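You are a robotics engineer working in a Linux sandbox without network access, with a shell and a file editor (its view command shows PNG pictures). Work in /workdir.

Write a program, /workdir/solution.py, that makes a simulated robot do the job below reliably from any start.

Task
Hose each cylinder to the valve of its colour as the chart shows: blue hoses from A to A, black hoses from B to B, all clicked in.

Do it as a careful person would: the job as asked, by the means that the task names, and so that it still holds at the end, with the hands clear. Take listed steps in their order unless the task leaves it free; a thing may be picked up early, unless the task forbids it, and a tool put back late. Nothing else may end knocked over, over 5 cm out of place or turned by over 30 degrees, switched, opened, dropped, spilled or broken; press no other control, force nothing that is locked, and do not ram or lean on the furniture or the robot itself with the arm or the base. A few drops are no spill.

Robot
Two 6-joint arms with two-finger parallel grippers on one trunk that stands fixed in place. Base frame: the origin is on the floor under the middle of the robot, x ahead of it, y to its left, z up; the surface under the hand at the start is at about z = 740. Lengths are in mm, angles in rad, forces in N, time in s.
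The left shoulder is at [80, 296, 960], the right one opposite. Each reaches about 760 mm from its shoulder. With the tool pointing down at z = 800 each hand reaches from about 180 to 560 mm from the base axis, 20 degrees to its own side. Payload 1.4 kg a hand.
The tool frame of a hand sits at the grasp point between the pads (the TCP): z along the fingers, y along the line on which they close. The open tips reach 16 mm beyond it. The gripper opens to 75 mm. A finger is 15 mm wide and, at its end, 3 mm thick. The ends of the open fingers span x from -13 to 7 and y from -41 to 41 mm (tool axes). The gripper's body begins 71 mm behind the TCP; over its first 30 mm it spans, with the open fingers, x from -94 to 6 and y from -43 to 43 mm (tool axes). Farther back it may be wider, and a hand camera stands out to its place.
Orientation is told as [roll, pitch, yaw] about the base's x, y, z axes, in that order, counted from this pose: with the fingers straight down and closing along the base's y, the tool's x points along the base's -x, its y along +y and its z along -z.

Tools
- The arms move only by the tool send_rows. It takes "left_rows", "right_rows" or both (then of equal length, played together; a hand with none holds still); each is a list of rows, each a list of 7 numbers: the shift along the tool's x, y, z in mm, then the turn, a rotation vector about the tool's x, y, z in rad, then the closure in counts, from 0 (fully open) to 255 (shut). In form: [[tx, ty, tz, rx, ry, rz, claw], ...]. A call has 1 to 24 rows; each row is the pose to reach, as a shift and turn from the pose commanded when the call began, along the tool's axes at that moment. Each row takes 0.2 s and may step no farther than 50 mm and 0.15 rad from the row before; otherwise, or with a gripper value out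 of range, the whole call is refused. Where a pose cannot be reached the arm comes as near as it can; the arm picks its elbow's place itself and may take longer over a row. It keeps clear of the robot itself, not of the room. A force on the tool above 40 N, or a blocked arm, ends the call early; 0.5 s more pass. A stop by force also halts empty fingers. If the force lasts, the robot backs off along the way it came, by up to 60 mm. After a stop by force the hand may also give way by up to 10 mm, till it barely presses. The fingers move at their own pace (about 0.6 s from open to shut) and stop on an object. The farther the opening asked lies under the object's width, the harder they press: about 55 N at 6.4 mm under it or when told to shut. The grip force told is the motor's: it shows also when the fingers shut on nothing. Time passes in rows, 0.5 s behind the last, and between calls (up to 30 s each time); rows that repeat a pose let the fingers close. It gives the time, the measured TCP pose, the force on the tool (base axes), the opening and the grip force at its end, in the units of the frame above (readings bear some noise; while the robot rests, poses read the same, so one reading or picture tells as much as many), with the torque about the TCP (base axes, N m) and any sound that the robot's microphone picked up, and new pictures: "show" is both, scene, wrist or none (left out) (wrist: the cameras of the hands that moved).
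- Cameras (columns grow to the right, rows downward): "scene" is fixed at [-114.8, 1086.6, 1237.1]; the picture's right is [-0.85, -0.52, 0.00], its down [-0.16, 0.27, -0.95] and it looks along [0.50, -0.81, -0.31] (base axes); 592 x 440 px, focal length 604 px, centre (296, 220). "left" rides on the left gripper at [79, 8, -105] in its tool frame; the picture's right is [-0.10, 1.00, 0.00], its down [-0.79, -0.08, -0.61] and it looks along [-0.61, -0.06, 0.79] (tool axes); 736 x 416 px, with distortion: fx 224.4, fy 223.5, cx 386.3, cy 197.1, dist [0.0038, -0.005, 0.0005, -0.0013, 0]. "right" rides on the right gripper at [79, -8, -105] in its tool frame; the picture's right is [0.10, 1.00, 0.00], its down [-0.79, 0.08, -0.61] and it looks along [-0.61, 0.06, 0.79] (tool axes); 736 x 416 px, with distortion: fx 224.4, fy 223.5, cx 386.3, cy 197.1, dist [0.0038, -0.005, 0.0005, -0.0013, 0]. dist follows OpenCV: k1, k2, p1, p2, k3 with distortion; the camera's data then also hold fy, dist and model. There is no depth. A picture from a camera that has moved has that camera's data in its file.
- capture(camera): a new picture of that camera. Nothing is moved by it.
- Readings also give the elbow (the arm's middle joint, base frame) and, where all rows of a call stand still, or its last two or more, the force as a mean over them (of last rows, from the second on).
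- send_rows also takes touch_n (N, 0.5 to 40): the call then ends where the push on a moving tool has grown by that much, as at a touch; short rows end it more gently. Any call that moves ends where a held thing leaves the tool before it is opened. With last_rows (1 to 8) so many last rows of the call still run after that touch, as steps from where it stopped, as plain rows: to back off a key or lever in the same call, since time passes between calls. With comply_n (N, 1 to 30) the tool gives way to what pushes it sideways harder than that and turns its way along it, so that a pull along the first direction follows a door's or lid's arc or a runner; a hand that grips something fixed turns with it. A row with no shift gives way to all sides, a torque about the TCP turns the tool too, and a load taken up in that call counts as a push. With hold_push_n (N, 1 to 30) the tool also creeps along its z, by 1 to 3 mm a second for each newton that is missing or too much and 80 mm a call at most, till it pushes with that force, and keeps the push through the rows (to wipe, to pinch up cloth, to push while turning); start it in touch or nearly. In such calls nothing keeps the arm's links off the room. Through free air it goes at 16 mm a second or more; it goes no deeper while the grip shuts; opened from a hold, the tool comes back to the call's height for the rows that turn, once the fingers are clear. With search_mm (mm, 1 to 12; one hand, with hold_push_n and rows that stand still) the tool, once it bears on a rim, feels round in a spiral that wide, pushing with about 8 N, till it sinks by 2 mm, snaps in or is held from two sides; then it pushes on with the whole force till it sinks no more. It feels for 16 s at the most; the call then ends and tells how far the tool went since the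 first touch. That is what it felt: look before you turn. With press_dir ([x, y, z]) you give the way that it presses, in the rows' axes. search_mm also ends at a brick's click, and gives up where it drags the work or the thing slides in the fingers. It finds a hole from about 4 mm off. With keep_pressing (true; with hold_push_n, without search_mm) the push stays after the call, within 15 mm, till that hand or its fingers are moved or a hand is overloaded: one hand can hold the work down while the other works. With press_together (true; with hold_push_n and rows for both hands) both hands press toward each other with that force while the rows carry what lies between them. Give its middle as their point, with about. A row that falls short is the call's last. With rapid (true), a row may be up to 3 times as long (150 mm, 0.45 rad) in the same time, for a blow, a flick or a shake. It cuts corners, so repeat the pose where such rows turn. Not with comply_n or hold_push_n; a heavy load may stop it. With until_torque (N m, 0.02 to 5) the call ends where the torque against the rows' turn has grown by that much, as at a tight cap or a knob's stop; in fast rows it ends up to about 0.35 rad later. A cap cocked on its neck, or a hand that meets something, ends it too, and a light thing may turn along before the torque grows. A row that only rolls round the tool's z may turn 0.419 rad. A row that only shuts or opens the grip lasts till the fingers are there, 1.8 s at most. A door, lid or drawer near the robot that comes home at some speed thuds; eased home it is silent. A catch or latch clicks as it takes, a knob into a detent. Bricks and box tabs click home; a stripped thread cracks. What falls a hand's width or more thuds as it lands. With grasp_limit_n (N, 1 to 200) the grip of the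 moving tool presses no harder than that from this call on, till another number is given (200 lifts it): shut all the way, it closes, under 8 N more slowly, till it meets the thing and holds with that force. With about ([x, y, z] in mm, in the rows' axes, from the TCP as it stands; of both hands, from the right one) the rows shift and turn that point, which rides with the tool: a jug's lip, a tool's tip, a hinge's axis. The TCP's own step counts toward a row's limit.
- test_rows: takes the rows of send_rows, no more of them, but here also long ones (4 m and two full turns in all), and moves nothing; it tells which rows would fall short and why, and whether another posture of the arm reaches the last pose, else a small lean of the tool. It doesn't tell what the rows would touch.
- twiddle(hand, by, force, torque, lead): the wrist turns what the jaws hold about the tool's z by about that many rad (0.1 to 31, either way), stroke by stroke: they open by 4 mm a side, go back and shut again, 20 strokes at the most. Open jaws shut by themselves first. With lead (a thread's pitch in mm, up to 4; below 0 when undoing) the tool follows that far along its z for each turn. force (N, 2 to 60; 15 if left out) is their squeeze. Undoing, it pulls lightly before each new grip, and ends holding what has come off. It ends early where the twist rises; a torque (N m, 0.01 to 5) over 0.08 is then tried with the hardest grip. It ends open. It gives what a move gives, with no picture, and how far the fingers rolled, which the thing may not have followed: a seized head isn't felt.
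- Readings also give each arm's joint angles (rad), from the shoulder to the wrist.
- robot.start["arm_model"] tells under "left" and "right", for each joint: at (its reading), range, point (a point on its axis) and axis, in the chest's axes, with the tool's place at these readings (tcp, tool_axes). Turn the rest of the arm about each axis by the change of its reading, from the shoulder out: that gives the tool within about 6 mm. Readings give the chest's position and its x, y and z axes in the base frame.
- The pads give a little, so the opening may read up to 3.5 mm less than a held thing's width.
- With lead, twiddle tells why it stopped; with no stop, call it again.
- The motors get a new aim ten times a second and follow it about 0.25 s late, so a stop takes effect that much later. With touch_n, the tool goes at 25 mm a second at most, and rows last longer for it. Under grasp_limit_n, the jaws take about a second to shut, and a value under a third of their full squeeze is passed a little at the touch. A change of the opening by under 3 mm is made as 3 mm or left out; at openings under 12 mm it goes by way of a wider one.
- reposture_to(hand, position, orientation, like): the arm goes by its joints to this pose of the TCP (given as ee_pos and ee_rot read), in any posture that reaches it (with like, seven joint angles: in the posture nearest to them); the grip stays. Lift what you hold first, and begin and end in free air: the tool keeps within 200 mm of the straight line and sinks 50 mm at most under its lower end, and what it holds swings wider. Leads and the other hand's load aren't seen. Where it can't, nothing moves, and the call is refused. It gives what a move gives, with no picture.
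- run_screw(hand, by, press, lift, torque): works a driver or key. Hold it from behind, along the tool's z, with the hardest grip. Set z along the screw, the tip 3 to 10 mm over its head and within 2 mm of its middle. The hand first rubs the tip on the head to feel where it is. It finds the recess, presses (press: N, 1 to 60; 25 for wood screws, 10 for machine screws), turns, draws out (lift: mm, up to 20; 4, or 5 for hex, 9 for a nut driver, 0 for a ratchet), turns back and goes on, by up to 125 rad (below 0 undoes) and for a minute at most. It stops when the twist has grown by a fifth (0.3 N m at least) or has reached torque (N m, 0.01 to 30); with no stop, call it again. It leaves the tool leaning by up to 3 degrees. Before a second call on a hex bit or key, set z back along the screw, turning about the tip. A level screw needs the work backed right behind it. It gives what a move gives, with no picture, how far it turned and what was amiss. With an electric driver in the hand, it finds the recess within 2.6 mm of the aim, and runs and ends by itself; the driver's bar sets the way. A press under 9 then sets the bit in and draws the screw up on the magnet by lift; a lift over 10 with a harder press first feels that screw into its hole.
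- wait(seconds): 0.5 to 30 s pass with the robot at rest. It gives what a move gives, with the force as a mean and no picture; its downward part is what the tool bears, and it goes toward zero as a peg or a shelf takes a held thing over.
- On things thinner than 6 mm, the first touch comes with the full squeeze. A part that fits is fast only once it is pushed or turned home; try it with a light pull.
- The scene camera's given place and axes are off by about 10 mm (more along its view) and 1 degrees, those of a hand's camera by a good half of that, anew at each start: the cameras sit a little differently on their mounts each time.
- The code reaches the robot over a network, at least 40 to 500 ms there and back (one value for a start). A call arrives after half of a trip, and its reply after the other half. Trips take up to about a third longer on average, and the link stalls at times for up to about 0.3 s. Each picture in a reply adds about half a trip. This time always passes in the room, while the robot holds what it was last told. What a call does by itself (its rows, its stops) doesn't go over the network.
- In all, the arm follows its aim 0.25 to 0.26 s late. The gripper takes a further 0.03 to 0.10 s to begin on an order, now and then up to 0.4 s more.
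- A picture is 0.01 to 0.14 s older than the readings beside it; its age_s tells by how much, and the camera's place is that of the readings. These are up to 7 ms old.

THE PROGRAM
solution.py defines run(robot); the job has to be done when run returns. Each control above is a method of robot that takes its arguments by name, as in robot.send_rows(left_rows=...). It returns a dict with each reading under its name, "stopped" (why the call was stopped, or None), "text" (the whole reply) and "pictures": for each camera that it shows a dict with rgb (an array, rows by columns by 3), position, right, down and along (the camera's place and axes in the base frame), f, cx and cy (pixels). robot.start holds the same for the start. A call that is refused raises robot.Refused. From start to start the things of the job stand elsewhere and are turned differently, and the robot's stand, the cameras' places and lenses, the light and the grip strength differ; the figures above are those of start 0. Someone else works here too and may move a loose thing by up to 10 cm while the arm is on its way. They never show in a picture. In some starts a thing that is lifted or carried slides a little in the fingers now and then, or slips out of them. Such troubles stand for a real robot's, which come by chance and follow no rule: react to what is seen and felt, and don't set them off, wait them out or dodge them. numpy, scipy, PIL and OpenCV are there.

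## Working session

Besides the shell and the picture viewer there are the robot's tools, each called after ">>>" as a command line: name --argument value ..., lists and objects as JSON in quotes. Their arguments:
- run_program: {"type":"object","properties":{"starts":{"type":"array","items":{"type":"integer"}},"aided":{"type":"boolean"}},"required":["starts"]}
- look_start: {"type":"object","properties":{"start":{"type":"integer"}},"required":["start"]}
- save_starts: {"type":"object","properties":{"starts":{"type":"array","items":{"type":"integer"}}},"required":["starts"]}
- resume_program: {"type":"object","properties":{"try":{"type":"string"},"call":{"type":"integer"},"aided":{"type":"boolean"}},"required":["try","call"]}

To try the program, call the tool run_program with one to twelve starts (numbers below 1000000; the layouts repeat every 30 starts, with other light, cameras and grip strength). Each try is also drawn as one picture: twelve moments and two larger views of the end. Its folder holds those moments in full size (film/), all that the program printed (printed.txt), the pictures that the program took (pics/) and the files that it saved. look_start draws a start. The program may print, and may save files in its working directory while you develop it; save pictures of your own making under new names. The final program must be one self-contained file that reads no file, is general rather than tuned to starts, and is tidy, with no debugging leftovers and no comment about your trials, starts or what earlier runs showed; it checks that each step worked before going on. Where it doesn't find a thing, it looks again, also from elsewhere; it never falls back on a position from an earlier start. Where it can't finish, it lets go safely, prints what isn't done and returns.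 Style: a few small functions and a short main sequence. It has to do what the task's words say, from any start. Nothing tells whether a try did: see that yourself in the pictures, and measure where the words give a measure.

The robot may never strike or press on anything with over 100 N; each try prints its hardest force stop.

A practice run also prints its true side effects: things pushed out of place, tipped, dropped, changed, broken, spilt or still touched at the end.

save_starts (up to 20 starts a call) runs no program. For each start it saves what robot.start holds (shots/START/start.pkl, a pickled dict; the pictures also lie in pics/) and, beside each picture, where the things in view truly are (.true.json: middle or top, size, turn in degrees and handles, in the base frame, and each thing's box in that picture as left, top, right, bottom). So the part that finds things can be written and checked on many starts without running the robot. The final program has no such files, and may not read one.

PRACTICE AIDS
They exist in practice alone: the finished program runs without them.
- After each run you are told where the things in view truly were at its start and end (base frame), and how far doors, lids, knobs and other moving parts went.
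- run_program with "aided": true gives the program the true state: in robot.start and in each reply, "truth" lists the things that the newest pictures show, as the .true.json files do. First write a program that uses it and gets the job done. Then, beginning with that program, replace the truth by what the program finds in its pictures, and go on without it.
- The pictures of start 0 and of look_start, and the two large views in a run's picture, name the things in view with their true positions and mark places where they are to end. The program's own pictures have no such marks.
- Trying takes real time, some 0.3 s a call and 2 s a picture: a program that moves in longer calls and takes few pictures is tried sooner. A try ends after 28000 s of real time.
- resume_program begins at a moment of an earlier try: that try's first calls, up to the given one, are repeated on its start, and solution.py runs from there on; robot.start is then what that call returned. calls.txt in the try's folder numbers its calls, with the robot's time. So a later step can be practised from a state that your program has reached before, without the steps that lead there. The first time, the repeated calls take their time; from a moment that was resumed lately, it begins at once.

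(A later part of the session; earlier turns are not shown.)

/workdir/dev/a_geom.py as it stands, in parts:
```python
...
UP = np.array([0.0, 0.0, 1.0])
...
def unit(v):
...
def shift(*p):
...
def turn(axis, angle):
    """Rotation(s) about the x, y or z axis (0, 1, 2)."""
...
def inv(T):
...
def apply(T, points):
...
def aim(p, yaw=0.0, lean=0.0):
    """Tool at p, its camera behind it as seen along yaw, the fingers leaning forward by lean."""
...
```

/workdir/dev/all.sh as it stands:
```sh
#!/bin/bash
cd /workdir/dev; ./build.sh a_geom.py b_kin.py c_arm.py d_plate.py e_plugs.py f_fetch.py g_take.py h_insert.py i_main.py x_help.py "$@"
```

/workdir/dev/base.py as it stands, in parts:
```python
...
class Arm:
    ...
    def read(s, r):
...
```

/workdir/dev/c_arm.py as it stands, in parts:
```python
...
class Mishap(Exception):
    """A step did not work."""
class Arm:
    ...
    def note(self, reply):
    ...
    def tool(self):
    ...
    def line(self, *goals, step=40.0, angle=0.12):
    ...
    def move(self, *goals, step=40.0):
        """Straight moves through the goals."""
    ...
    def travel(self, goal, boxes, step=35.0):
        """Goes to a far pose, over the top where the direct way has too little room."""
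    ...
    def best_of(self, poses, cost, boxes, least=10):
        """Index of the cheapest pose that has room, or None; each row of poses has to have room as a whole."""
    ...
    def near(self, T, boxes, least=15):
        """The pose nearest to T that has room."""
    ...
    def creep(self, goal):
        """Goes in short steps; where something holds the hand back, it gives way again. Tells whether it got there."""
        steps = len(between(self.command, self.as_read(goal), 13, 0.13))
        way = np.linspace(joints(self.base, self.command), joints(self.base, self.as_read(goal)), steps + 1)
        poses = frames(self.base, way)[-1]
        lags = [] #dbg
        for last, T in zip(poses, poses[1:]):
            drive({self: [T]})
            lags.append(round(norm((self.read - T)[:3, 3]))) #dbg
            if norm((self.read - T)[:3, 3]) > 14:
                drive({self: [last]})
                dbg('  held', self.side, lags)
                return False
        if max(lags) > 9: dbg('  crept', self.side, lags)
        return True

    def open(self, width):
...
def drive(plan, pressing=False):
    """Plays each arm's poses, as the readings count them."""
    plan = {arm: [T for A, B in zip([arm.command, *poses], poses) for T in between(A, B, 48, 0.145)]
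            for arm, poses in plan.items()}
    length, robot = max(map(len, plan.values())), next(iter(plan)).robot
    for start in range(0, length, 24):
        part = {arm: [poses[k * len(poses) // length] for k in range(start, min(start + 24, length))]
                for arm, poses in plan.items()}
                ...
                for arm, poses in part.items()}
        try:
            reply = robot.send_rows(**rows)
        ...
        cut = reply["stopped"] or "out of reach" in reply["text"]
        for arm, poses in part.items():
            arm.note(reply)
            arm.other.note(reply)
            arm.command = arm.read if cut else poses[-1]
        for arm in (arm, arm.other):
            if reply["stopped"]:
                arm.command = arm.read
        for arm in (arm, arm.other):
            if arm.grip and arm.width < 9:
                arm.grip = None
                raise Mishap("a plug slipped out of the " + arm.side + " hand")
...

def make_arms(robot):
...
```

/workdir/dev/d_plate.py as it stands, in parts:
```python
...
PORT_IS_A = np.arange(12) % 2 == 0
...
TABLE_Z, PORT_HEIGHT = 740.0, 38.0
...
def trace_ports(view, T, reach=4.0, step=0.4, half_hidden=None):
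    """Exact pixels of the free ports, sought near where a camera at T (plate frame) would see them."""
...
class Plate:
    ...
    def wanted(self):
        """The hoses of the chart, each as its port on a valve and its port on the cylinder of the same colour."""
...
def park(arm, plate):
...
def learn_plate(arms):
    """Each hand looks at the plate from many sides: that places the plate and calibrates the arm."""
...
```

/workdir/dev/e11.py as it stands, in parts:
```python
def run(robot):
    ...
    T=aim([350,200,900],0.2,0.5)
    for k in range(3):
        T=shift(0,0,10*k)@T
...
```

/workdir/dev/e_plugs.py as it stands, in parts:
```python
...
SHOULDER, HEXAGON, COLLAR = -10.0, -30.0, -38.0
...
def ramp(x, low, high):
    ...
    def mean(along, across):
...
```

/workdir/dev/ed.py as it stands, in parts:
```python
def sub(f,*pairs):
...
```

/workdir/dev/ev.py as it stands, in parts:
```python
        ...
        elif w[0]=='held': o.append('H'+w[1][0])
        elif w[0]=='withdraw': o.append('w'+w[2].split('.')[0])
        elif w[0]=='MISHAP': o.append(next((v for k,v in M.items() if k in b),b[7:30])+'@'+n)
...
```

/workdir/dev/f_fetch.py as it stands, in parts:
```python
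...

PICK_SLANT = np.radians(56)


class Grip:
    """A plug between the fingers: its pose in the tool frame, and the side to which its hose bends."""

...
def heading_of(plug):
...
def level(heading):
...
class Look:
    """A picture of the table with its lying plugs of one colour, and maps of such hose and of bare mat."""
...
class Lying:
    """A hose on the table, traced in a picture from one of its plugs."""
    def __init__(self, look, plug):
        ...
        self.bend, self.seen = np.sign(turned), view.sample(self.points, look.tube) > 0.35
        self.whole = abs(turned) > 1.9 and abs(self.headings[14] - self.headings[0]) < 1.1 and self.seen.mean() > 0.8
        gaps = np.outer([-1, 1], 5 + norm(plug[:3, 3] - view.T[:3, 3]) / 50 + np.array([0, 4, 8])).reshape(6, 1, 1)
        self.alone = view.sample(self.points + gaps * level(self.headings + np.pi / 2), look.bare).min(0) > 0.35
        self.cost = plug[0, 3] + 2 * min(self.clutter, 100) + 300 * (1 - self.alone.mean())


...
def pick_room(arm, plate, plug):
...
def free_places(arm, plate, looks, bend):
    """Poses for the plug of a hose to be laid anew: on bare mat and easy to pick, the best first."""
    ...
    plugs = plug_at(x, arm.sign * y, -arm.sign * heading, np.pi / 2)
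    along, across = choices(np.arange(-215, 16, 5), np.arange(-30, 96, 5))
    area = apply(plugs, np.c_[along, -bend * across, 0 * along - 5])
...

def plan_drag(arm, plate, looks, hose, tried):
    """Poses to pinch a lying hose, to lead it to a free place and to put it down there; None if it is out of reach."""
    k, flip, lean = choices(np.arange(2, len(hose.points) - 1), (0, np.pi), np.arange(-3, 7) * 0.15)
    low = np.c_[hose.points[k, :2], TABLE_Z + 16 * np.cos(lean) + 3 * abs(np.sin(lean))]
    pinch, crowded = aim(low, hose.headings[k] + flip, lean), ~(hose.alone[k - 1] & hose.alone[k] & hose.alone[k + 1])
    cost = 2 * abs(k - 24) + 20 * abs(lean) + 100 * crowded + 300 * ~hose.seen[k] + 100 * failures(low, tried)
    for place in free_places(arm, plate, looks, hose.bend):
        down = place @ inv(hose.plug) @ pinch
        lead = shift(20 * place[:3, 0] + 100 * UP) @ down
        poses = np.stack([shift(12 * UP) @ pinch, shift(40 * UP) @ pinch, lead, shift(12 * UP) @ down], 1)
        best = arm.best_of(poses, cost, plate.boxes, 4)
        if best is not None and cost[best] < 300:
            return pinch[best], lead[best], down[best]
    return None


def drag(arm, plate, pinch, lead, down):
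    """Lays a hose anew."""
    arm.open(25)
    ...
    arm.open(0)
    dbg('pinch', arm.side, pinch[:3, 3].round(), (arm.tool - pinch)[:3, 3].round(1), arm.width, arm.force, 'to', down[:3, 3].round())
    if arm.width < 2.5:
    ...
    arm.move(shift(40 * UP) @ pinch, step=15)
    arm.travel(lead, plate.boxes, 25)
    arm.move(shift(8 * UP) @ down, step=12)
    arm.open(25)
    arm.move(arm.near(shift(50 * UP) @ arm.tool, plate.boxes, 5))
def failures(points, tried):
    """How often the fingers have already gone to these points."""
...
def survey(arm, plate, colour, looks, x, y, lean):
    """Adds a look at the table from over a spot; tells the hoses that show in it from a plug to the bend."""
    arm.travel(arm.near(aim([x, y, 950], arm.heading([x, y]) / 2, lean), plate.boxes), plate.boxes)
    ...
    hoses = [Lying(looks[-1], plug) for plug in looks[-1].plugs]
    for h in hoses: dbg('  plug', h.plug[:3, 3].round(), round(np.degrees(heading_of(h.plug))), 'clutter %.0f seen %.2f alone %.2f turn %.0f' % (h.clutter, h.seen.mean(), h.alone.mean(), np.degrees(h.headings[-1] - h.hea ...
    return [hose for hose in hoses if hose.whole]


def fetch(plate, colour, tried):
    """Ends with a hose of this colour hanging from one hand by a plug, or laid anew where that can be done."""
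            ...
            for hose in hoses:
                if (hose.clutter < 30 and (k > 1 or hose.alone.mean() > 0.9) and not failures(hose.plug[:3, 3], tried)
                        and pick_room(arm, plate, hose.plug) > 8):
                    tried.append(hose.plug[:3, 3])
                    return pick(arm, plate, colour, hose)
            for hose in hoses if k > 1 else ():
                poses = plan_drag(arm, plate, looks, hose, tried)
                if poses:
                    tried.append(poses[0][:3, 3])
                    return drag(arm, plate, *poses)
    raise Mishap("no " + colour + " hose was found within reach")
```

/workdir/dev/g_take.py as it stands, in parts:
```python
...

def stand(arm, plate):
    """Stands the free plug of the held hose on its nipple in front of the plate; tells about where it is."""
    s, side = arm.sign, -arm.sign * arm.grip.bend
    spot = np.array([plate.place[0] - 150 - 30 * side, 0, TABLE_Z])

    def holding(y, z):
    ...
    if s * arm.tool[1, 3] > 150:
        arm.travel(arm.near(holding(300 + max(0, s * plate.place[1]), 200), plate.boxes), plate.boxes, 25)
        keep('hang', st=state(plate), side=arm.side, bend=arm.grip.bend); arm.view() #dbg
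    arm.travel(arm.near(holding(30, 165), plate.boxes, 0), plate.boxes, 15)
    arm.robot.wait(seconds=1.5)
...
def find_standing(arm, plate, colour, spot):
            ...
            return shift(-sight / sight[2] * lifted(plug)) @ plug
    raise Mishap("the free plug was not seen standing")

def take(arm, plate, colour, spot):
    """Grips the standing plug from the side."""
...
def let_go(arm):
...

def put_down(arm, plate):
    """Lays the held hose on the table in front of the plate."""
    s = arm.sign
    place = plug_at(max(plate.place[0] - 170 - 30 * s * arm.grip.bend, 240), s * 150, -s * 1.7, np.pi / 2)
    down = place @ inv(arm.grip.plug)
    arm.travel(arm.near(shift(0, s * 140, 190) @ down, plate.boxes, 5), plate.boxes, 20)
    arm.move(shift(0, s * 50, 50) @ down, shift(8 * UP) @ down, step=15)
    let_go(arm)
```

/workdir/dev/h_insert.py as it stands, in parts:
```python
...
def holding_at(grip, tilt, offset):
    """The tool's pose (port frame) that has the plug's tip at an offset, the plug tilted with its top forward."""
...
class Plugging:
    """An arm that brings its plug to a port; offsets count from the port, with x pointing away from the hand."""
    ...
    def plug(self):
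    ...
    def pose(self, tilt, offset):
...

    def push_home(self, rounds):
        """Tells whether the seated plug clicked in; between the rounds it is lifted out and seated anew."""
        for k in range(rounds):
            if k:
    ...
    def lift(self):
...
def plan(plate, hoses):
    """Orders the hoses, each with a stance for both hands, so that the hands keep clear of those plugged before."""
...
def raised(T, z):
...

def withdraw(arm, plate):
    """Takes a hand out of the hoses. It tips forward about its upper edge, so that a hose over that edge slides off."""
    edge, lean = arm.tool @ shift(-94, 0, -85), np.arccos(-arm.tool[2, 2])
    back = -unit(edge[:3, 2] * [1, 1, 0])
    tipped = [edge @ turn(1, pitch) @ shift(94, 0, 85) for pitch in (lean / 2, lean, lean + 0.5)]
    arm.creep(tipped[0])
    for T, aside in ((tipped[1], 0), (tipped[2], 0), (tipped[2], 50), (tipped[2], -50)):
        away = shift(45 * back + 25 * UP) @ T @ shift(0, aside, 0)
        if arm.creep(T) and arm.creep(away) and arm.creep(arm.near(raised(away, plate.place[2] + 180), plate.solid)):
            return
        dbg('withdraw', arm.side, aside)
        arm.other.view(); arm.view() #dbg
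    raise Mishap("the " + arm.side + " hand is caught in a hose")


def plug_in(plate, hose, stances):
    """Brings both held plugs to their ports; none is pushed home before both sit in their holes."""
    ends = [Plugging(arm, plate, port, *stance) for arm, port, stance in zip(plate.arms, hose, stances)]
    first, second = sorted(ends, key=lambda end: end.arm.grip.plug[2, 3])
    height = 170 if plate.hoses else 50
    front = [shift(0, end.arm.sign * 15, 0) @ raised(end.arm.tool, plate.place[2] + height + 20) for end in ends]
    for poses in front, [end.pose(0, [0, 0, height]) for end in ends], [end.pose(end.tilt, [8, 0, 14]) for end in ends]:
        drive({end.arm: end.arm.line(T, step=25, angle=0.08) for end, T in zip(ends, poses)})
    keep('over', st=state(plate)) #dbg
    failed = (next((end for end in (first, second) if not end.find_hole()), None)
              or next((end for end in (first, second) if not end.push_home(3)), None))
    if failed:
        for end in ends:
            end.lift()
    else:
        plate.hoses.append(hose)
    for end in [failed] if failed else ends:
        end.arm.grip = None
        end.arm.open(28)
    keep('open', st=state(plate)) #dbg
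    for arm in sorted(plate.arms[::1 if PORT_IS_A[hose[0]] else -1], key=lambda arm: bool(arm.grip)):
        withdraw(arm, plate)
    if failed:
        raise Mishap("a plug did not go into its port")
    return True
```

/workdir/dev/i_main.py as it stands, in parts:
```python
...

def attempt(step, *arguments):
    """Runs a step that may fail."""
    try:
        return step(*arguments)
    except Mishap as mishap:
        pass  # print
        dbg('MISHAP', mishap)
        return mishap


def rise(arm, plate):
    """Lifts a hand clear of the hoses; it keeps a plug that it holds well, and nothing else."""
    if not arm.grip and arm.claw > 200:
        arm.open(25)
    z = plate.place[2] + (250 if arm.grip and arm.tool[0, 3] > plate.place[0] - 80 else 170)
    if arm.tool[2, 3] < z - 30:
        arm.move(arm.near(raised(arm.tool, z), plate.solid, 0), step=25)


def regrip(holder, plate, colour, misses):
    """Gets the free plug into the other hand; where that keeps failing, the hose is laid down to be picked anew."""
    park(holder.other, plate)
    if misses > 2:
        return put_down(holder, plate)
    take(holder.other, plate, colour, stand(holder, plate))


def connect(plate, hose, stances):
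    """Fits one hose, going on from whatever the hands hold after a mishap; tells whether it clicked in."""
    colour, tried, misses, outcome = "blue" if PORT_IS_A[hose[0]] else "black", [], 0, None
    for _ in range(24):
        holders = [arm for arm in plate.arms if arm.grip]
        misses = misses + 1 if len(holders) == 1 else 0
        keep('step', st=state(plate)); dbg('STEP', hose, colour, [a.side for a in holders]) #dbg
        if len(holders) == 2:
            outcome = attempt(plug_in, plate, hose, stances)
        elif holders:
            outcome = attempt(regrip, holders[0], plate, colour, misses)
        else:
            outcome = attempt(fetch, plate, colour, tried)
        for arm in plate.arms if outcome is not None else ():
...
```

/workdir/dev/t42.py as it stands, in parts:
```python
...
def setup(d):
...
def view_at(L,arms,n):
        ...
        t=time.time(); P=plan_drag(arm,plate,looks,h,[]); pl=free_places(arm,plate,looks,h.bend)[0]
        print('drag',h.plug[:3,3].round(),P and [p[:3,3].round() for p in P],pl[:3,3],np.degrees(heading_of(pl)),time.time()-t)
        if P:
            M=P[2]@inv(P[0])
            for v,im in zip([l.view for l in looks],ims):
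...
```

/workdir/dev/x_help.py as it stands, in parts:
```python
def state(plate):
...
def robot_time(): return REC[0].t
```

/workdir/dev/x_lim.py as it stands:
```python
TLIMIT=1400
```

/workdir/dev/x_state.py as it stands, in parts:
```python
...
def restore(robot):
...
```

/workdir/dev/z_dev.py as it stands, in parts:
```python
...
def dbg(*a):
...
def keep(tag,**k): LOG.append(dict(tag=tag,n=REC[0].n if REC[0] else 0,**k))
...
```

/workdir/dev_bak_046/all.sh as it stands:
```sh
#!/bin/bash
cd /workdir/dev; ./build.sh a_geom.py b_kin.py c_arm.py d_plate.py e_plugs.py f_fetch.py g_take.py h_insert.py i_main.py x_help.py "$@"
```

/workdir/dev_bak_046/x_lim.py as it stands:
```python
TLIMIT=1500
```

```bash
cd /workdir/dev; rm -rf ../dev_bak_048; mkdir ../dev_bak_048; cp *.py ../dev_bak_048/; cat > p1.py <<'E'
from ed import sub
sub('c_arm.py',
('''        for arm, poses in part.items():
            arm.note(reply)
            arm.other.note(reply)
            arm.command = arm.read if cut else poses[-1]
        for arm in (arm, arm.other):
            if reply["stopped"]:
                arm.command = arm.read
        for arm in (arm, arm.other):
            if arm.grip and arm.width < 9:
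''','''        for arm in both:
            arm.note(reply)
            if arm in part or reply["stopped"]:
                arm.command = arm.read if cut else part[arm][-1]
        for arm in both:
            if arm.grip and arm.width < 9:
'''),
('''    length, robot = max(map(len, plan.values())), next(iter(plan)).robot
''','''    length, arm = max(map(len, plan.values())), next(iter(plan))
    robot, both = arm.robot, (arm, arm.other)
'''),
('[:3, 3]) > 14:','[:3, 3]) > 20:'),
('if max(lags) > 9:','if max(lags) > 11:'))
sub('f_fetch.py',
('''        self.whole = abs(turned) > 1.9 and abs(self.headings[14] - self.headings[0]) < 1.1 and self.seen.mean() > 0.8
''','''        self.whole = abs(turned) > 1.0 and self.seen.mean() > 0.8
        self.neat = self.whole and 1.9 < abs(turned) < 3.45 and abs(self.headings[14] - self.headings[0]) < 1.1
'''),
('''+ 300 * (1 - self.alone.mean())
''','''+ 300 * (1 - self.alone.mean()) + 150 * (not self.neat)
'''),
('np.arange(-215, 16, 5)','np.arange(-215, 36, 5)'),
('''def plan_drag(arm, plate, looks, hose, tried):
    """Poses to pinch a lying hose, to lead it to a free place and to put it down there; None if it is out of reach."""
''','''def at_rest(plug, bend):
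    """Points and headings, as in a trace, of a hose that lies in its natural U from this plug."""
    headings = heading_of(plug) + np.pi + bend * np.pi * ramp(np.arange(33), 17, 31)
    return apply(plug, [COLLAR + 7, 0, 0]) + 7 * np.cumsum(level(headings), 0), headings


def plan_drag(arm, plate, looks, hose, tried):
    """Poses to pinch a lying hose, to carry it hanging to a free place and to draw it out there; None if out of reach."""
'''),
('''    low = np.c_[hose.points[k, :2], TABLE_Z + 16 * np.cos(lean) + 3 * abs(np.sin(lean))]
    pinch, crowded = aim(low, hose.headings[k] + flip, lean), ~(hose.alone[k - 1] & hose.alone[k] & hose.alone[k + 1])
    cost = 2 * abs(k - 24) + 20 * abs(lean) + 100 * crowded + 300 * ~hose.seen[k] + 100 * failures(low, tried)
    for place in free_places(arm, plate, looks, hose.bend):
        down = place @ inv(hose.plug) @ pinch
        lead = shift(20 * place[:3, 0] + 100 * UP) @ down
        poses = np.stack([shift(12 * UP) @ pinch, shift(40 * UP) @ pinch, lead, shift(12 * UP) @ down], 1)
        best = arm.best_of(poses, cost, plate.boxes, 4)
        if best is not None and cost[best] < 300:
            return pinch[best], lead[best], down[best]
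    return None


def drag(arm, plate, pinch, lead, down):
''','''
    def pinching(points, headings):
        return aim(np.c_[points[k, :2], TABLE_Z + 16 * np.cos(lean) + 3 * abs(np.sin(lean))], headings[k] + flip, lean)
    pinch, crowded = pinching(hose.points, hose.headings), ~(hose.alone[k - 1] & hose.alone[k] & hose.alone[k + 1])
    cost = 4 * abs(k - 24) + 20 * abs(lean) + 100 * crowded + 300 * ~hose.seen[k] + 100 * failures(hose.points[k], tried)
    for place in free_places(arm, plate, looks, hose.bend):
        down = pinching(*at_rest(place, hose.bend))
        way = [shift(out * place[:3, 0] + up * UP) @ down for out, up in LAYING]
        best = arm.best_of(np.stack([shift(12 * UP) @ pinch, shift(40 * UP) @ pinch, *way], 1), cost, plate.boxes, 4)
        if best is not None and cost[best] < 300:
            return pinch[best], [T[best] for T in way]
    return None


def drag(arm, plate, pinch, way):
'''),
("'to', down[:3, 3].round())","'to', way[-1][:3, 3].round())"),
('''    arm.travel(lead, plate.boxes, 25)
    arm.move(shift(8 * UP) @ down, step=12)
''','''    for T in way[:2]:
        arm.travel(T, plate.boxes, 22)
    arm.robot.wait(seconds=1.0)
    arm.move(*way[2:], step=14)
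'''),
('''PICK_SLANT = np.radians(56)
''','''PICK_SLANT = np.radians(56)
# The way of a hand that lays down a hose held by its bend, as mm toward the plugs and up: the legs stay taut.
LAYING = ((0, 200), (210, 200), (190, 175), (110, 155), (45, 110), (12, 55), (0, 10))
'''),
('''    """Adds a look at the table from over a spot; tells the hoses that show in it from a plug to the bend."""''',
 '''    """Adds a look at the table from over a spot; tells the hoses that show in it."""'''),
('''    return [hose for hose in hoses if hose.whole]
''','''    return hoses
'''),
("h.whole, 'room","h.neat, 'room"),
('def fetch(plate, colour, tried):','def fetch(plate, colour, tried, fussy):'),
('''                if (hose.clutter < 30 and (k > 1 or hose.alone.mean() > 0.9) and not failures(hose.plug[:3, 3], tried)
                        and pick_room(arm, plate, hose.plug) > 8):
''','''                if ((hose.neat or hose.whole and len(tried) > 3) and hose.clutter < 30 and (k > 1 or hose.alone.mean() > 0.9)
                        and not failures(hose.plug[:3, 3], tried) and pick_room(arm, plate, hose.plug) > 8):
'''),
('''                poses = plan_drag(arm, plate, looks, hose, tried)
''','''                poses = (hose.whole or not fussy and hose.seen[:10].all()) and plan_drag(arm, plate, looks, hose, tried)
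'''),
('''    raise Mishap("no " + colour + " hose was found within reach")''',
 '''    if fussy:
        return fetch(plate, colour, tried, False)
    raise NoHose("no " + colour + " hose was found within reach")'''),
('def fetch(plate, colour, tried, fussy):','def fetch(plate, colour, tried, fussy=True):'),
('''class Grip:
''','''class NoHose(Mishap):
    """Both hands have searched the table in vain."""


class Grip:
'''))
s=open('g_take.py').read()
s=s[:s.index('def put_down')]+'''def put_down(arm, plate):
    """Stands the held hose on the table and lets it sink over like a gate, so that it is not kinked."""
    spot = shift(standing_spot(arm, plate)[0] - 62 * arm.sign * arm.grip.bend, arm.sign * 270, TABLE_Z) @ turn(2, -arm.sign * np.pi / 2)
    arm.travel(arm.near(spot @ holding_at(arm.grip, 0, [0, 0, 140]), plate.boxes, 0), plate.boxes, 20)
    arm.move(*(spot @ holding_at(arm.grip, tilt, [40 * tilt, 0, 12 + 30 * np.cos(tilt)]) for tilt in np.linspace(0, 1.57, 7)), step=12)
    let_go(arm)
'''
open('g_take.py','w').write(s)
sub('g_take.py',
('''def stand(arm, plate):
    """Stands the free plug of the held hose on its nipple in front of the plate; tells about where it is."""
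    s, side = arm.sign, -arm.sign * arm.grip.bend
    spot = np.array([plate.place[0] - 150 - 30 * side, 0, TABLE_Z])
''','''def standing_spot(arm, plate):
    """Where the free plug of the held hose is to stand, so that both legs are just in front of the plate."""
    return np.array([plate.place[0] - 150 + 30 * arm.sign * arm.grip.bend, 0, TABLE_Z])


def stand(arm, plate):
    """Stands the free plug of the held hose on its nipple; tells about where it is."""
    s, side, spot = arm.sign, -arm.sign * arm.grip.bend, standing_spot(arm, plate)
'''),
('''        keep('hang', st=state(plate), side=arm.side, bend=arm.grip.bend); arm.view() #dbg
    arm.travel(''','''    arm.travel('''),
('''    keep('hang', st=state(plate), side=arm.side, bend=arm.grip.bend); arm.view() #dbg
''',''),
('''    raise Mishap("the free plug was not seen standing")''','''    arm.other.grip.bend *= -1
    raise Mishap("the free plug was not seen standing")'''))
s=open('h_insert.py').read()
s=s[:s.index('def withdraw')]+'''def withdraw(arm, plate):
    """Takes a hand up out of the hoses; where one holds it back, it tips forward till that hose slides off."""
    edge, lean = arm.tool @ shift(-94, 0, -85), np.arccos(-arm.tool[2, 2])
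    back = -unit(edge[:3, 2] * [1, 1, 0])
    for pitch, away, aside in ((0.2, 5, 0), (lean / 2, 30, 0), (lean, 45, 0), *((lean + 0.4, 45, y) for y in (0, 50, -50))):
        low = shift(away * back + (6 + away / 2) * UP) @ edge @ turn(1, pitch) @ shift(94, aside, 85)
        arm.creep(low)
        if arm.creep(arm.near(raised(low, plate.place[2] + 180), plate.solid)):
            return
        dbg('withdraw', arm.side, '%d/%d' % (np.degrees(pitch), aside))
        arm.other.view(); arm.view() #dbg
    raise Mishap("the " + arm.side + " hand is caught in a hose")


def failing_end(ends):
    """Seats both plugs and then pushes both home; tells the end at which that fails, if any."""
    try:
        return next((end for step in (Plugging.find_hole, Plugging.push_home) for end in ends if not step(end)), None)
    except Mishap:
        dbg('MISHAP a plug slipped out')
        return min(ends, key=lambda end: bool(end.arm.grip))


def plug_in(plate, hose, stances):
    """Brings both held plugs to their ports and clicks them in; failing that, one hand keeps the hose."""
    ends = [Plugging(arm, plate, port, *stance) for arm, port, stance in zip(plate.arms, hose, stances)]
    height = 170 if plate.hoses else 50
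    front = [shift(0, end.arm.sign * 15, 0) @ raised(end.arm.tool, plate.place[2] + height + 20) for end in ends]
    for poses in front, [end.pose(0, [0, 0, height]) for end in ends], [end.pose(end.tilt, [8, 0, 14]) for end in ends]:
        drive({end.arm: end.arm.line(T, step=25, angle=0.08) for end, T in zip(ends, poses)})
    keep('over', st=state(plate)) #dbg
    failed = failing_end(sorted(ends, key=lambda end: end.arm.grip.plug[2, 3]))
    if not failed:
        plate.hoses.append(hose)
    for end in ends:
        if failed and end.arm.grip:
            end.lift()
    for end in [failed] if failed else ends:
        end.arm.grip = None
        end.arm.open(28)
    keep('open', st=state(plate)) #dbg
    for arm in sorted(plate.arms[::1 if PORT_IS_A[hose[0]] else -1], key=lambda arm: bool(arm.grip)):
        withdraw(arm, plate)
    if failed:
        raise Mishap("a plug did not go into its port")
'''
open('h_insert.py','w').write(s)
sub('h_insert.py',('def push_home(self, rounds):','def push_home(self):'),('for k in range(rounds):','for k in range(3):'))
s=open('i_main.py').read()
s=s[:s.index('def attempt')]+'''def attempt(step, *arguments):
    """Runs a step that may fail; tells the mishap, if there was one."""
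    try:
        step(*arguments)
    except Mishap as mishap:
        pass  # print
        dbg('MISHAP', mishap)
        return mishap
    return None


def rise(arm, plate):
    """Lifts a hand clear of the hoses; it keeps a plug that it holds well, and nothing else."""
    if not arm.grip and arm.claw > 200:
        arm.open(25)
    z = plate.place[2] + (250 if arm.grip and arm.tool[0, 3] > plate.place[0] - 80 else 170)
    if arm.tool[2, 3] < z - 30:
        arm.move(arm.near(raised(arm.tool, z), plate.solid, 0), step=25)


def regrip(holder, plate, colour, misses):
    """Gets the free plug into the other hand; where that keeps failing, the hose is laid down to be picked anew."""
    park(holder.other, plate)
    if misses > 3:
        return put_down(holder, plate)
    take(holder.other, plate, colour, stand(holder, plate))


def connect(plate, hose, stances):
    """Fits one hose, going on from whatever the hands hold after a mishap."""
    colour, tried, misses, searches = colour_of(hose), [], 0, 0
    for _ in range(30):
        holders = [arm for arm in plate.arms if arm.grip]
        misses = misses + 1 if len(holders) == 1 else 0
        keep('step', st=state(plate)); dbg('STEP', hose, colour, [a.side for a in holders]) #dbg
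        if len(holders) == 2:
            mishap = attempt(plug_in, plate, hose, stances)
        elif holders:
            mishap = attempt(regrip, holders[0], plate, colour, misses)
        else:
            mishap = attempt(fetch, plate, colour, tried)
        for arm in plate.arms if mishap else ():
            attempt(rise, arm, plate)
        searches += isinstance(mishap, NoHose)
        if hose in plate.hoses or searches > 1:
            return
        if robot_time() > TLIMIT: raise TimeoutError #dbg
    for arm in plate.arms:
        if arm.grip and (arm.other.grip or attempt(put_down, arm, plate)):
            attempt(let_go, arm)


def colour_of(hose):
    return "blue" if PORT_IS_A[hose[0]] else "black"


def open_ports(plate):
    """The ports that a last look from both sides shows empty."""
    empty = set()
    for arm in plate.arms:
        attempt(park, arm.other, plate)
        T = aim(apply(plate.T, [0, arm.sign * 150, 200]), -arm.sign * np.pi / 2, 0.2)
        attempt(lambda: arm.travel(arm.near(T, plate.boxes), plate.boxes))
        view = arm.view()
        empty.update(trace_ports(view, inv(plate.T) @ view.T, 6.0)[0])
    return empty


def run(robot):
    try:
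        plate = learn_plate(make_arms(robot))
        steps = plan(plate, plate.wanted())
    except Mishap as mishap:
        print("Not done: no hose is fitted, as", mishap)
        return
    keep('cal', st=state(plate)); dbg('plate', plate.place, plate.rms, len(plate.sightings), [round(float(a.middle),1) for a in plate.arms]) #dbg
    finish(plate, steps)


def finish(plate, steps):
    for hose, stances in steps:
        connect(plate, hose, stances)
        dbg('DONE', hose, hose in plate.hoses)
    empty = open_ports(plate)
    dbg('NOTE empty', *empty)
    for arm in plate.arms:
        attempt(park, arm, plate)
    for hose, _ in steps:
        if hose not in plate.hoses or empty.intersection(hose):
            print("Not done: the", colour_of(hose), "hose of the", ("near", "middle", "far")[hose[0] // 4], "valve")
'''
open('i_main.py','w').write(s)
E
python3 p1.py; cat e_res.py; cat ed.py
```

```text
def run(robot):
    plate = restore(robot)
    for hose, stances in plan(plate, plate.wanted()):
        if hose not in plate.hoses:
            dbg('DONE', hose, connect(plate, hose, stances))
    for arm in plate.arms:
        park(arm, plate)
def sub(f,*pairs):
    s=open(f).read()
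    for a,b in pairs:
        assert s.count(a)==1,(f,a,s.count(a))
        s=s.replace(a,b)
    open(f,'w').write(s)
```

```bash
cd /workdir/dev; cat > e_res.py <<'E'


def run(robot):
    plate = restore(robot)
    finish(plate, [s for s in plan(plate, plate.wanted()) if s[0] not in plate.hoses])
E
python3 - <<'E'
from ed import sub
sub('t42.py',("P and [p[:3,3].round() for p in P]","P and [p[:3,3].round() for p in [P[0],P[1][1],P[1][-1]]]"),("M=P[2]@inv(P[0])","M=P[1][-1]@inv(P[0])"))
sub('ev.py',("o.append('w'+w[2].split('.')[0])","o.append('w'+w[2])"))
E
cat > t61.py <<'E'
# offline: replay the drag decisions of a run with the present planner
from t42 import *
import re
for d in sorted(glob.glob('/workdir/runs/%s_*'%sys.argv[1])):
    d=d.split('/')[-1]
    if len(sys.argv)>2 and d.split('start')[1] not in sys.argv[2:]: continue
    L,arms,plate=setup(d); notes=open('/workdir/runs/%s/notes.txt'%d).read().split('\n'); step=None; cnt=0
    for l in notes:
        m=re.match(r'\[(\d+) \d+s\] (.*)',l)
        if not m: continue
        n=int(m[1]); w=m[2].split()
        if w[0]=='STEP': step=n; col=w[3]
        if w[0]=='pinch' and cnt<3:
            cnt+=1
            plate.hoses=[r for r in L if r.get('tag')=='step' and r['n']==step][0]['st']['hoses']
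            ns=[r['n'] for r in L if r.get('call')=='capture' and step<r['n']<n and w[1] in r['pictures']]
            looks=[]; hoses=[]
            for k in ns:
                arm,v=view_at(L,arms,k); lk=Look(v,col,arm.tool[:3,3]+[100,0,0],280); looks.append(lk); hoses+=[Lying(lk,p) for p in lk.plugs]
            t=time.time(); P=None
            for h in sorted(hoses,key=lambda h:h.cost):
                P=h.whole and plan_drag(arm,plate,looks,h,[])
                if P: break
            print(d,n,w[1],len(ns),'was',re.findall(r'\[.*?\]',m[2])[0],'now',P and [p[:3,3].round().tolist() for p in [P[0],P[1][1],P[1][-1]]],'lean %.0f'%np.degrees(np.arccos(-P[0][2,2])) if P else '',round(time.time()-t,1))
E
python3 t61.py 046 102 105 113 81 95 96 99 74 92 71
```

```text
046_start102 60 left 3 was [469. 610. 756.] now [[463.0, 615.0, 756.0], [298.0, 187.0, 956.0], [346.0, 392.0, 766.0]] lean 9 0.3
046_start102 79 left 3 was [562. 572. 756.] now [[562.0, 572.0, 756.0], [298.0, 187.0, 956.0], [346.0, 392.0, 766.0]] lean 26 0.2
046_start102 97 left 3 was [324. 431. 756.] now [[324.0, 431.0, 756.0], [298.0, 187.0, 956.0], [346.0, 392.0, 766.0]] lean 0 0.3
046_start105 238 right 3 was [ 579. -410.  756.] now [[579.0, -410.0, 756.0], [396.0, -237.0, 956.0], [381.0, -447.0, 766.0]] lean 17 0.2
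046_start105 256 right 3 was [ 387. -449.  756.] now [[387.0, -449.0, 756.0], [336.0, -237.0, 956.0], [321.0, -447.0, 766.0]] lean 0 0.2
046_start105 274 right 3 was [ 344. -352.  756.] now [[344.0, -352.0, 756.0], [327.0, -152.0, 956.0], [312.0, -362.0, 766.0]] lean 0 0.2
046_start113 364 left 3 was [401. 326. 756.] now [[401.0, 326.0, 756.0], [298.0, 227.0, 956.0], [346.0, 432.0, 766.0]] lean 0 0.2
046_start113 482 right 3 was [ 712. -390.  754.] now [[719.0, -391.0, 754.0], [277.0, -227.0, 954.0], [325.0, -432.0, 764.0]] lean 43 0.2
046_start113 503 right 3 was [ 367. -437.  756.] now [[367.0, -437.0, 756.0], [298.0, -147.0, 956.0], [346.0, -352.0, 766.0]] lean 0 0.2
046_start71 473 left 3 was [217. 350. 756.] now [[210.0, 350.0, 756.0], [306.0, 308.0, 956.0], [412.0, 489.0, 766.0]] lean 26 0.2
046_start74 224 right 3 was [ 270. -476.  756.] now [[270.0, -476.0, 756.0], [415.0, -269.0, 956.0], [401.0, -479.0, 766.0]] lean 0 0.2
046_start74 245 right 3 was [ 254. -398.  756.] now [[242.0, -391.0, 756.0], [383.0, -275.0, 956.0], [368.0, -484.0, 766.0]] lean 0 0.2
046_start74 263 right 3 was [ 230. -421.  756.] now [[429.0, -480.0, 756.0], [227.0, -221.0, 956.0], [333.0, -402.0, 766.0]] lean 0 0.2
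046_start81 55 right 3 was [ 273. -260.  756.] now [[273.0, -260.0, 756.0], [396.0, -237.0, 956.0], [381.0, -447.0, 766.0]] lean 0 0.2
046_start81 198 right 3 was [ 309. -346.  756.] now [[309.0, -346.0, 756.0], [317.0, -55.0, 956.0], [423.0, -237.0, 766.0]] lean 0 0.2
046_start81 265 right 3 was [ 292. -349.  756.] now [[306.0, -349.0, 756.0], [317.0, -55.0, 956.0], [423.0, -237.0, 766.0]] lean 0 0.2
046_start92 642 right 3 was [ 215. -367.  756.] now [[248.0, -360.0, 756.0], [394.0, -258.0, 956.0], [379.0, -468.0, 766.0]] lean 9 0.3
046_start95 112 right 3 was [ 399. -324.  756.] now [[399.0, -324.0, 756.0], [291.0, -243.0, 956.0], [338.0, -448.0, 766.0]] lean 0 0.2
046_start95 130 right 3 was [ 322. -439.  756.] now [[308.0, -436.0, 756.0], [291.0, -83.0, 956.0], [338.0, -288.0, 766.0]] lean 0 0.2
046_start95 168 right 3 was [ 342. -239.  756.] now [[342.0, -239.0, 756.0], [327.0, -272.0, 956.0], [312.0, -482.0, 766.0]] lean 0 0.2
046_start96 576 right 3 was [ 624. -435.  756.] now [[624.0, -435.0, 756.0], [298.0, -227.0, 956.0], [346.0, -432.0, 766.0]] lean 26 0.2
046_start96 591 right 3 was [ 610. -442.  756.] now [[617.0, -444.0, 756.0], [321.0, -243.0, 956.0], [368.0, -448.0, 766.0]] lean 26 0.2
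046_start96 609 right 3 was [ 598. -431.  756.] now [[618.0, -439.0, 756.0], [321.0, -243.0, 956.0], [368.0, -448.0, 766.0]] lean 26 0.2
046_start99 491 right 3 was [ 622. -439.  756.] now [[622.0, -439.0, 756.0], [317.0, -221.0, 956.0], [423.0, -402.0, 766.0]] lean 26 0.2
046_start99 511 right 3 was [ 400. -444.  756.] now [[400.0, -444.0, 756.0], [336.0, -237.0, 956.0], [321.0, -447.0, 766.0]] lean 0 0.2
```

```bash
cd /workdir/dev; echo "TLIMIT=1700" > x_lim.py; ./all.sh x_lim.py; python3 -m pyflakes ../solution.py 2>/dev/null | head
```

```text
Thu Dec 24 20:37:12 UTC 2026
```

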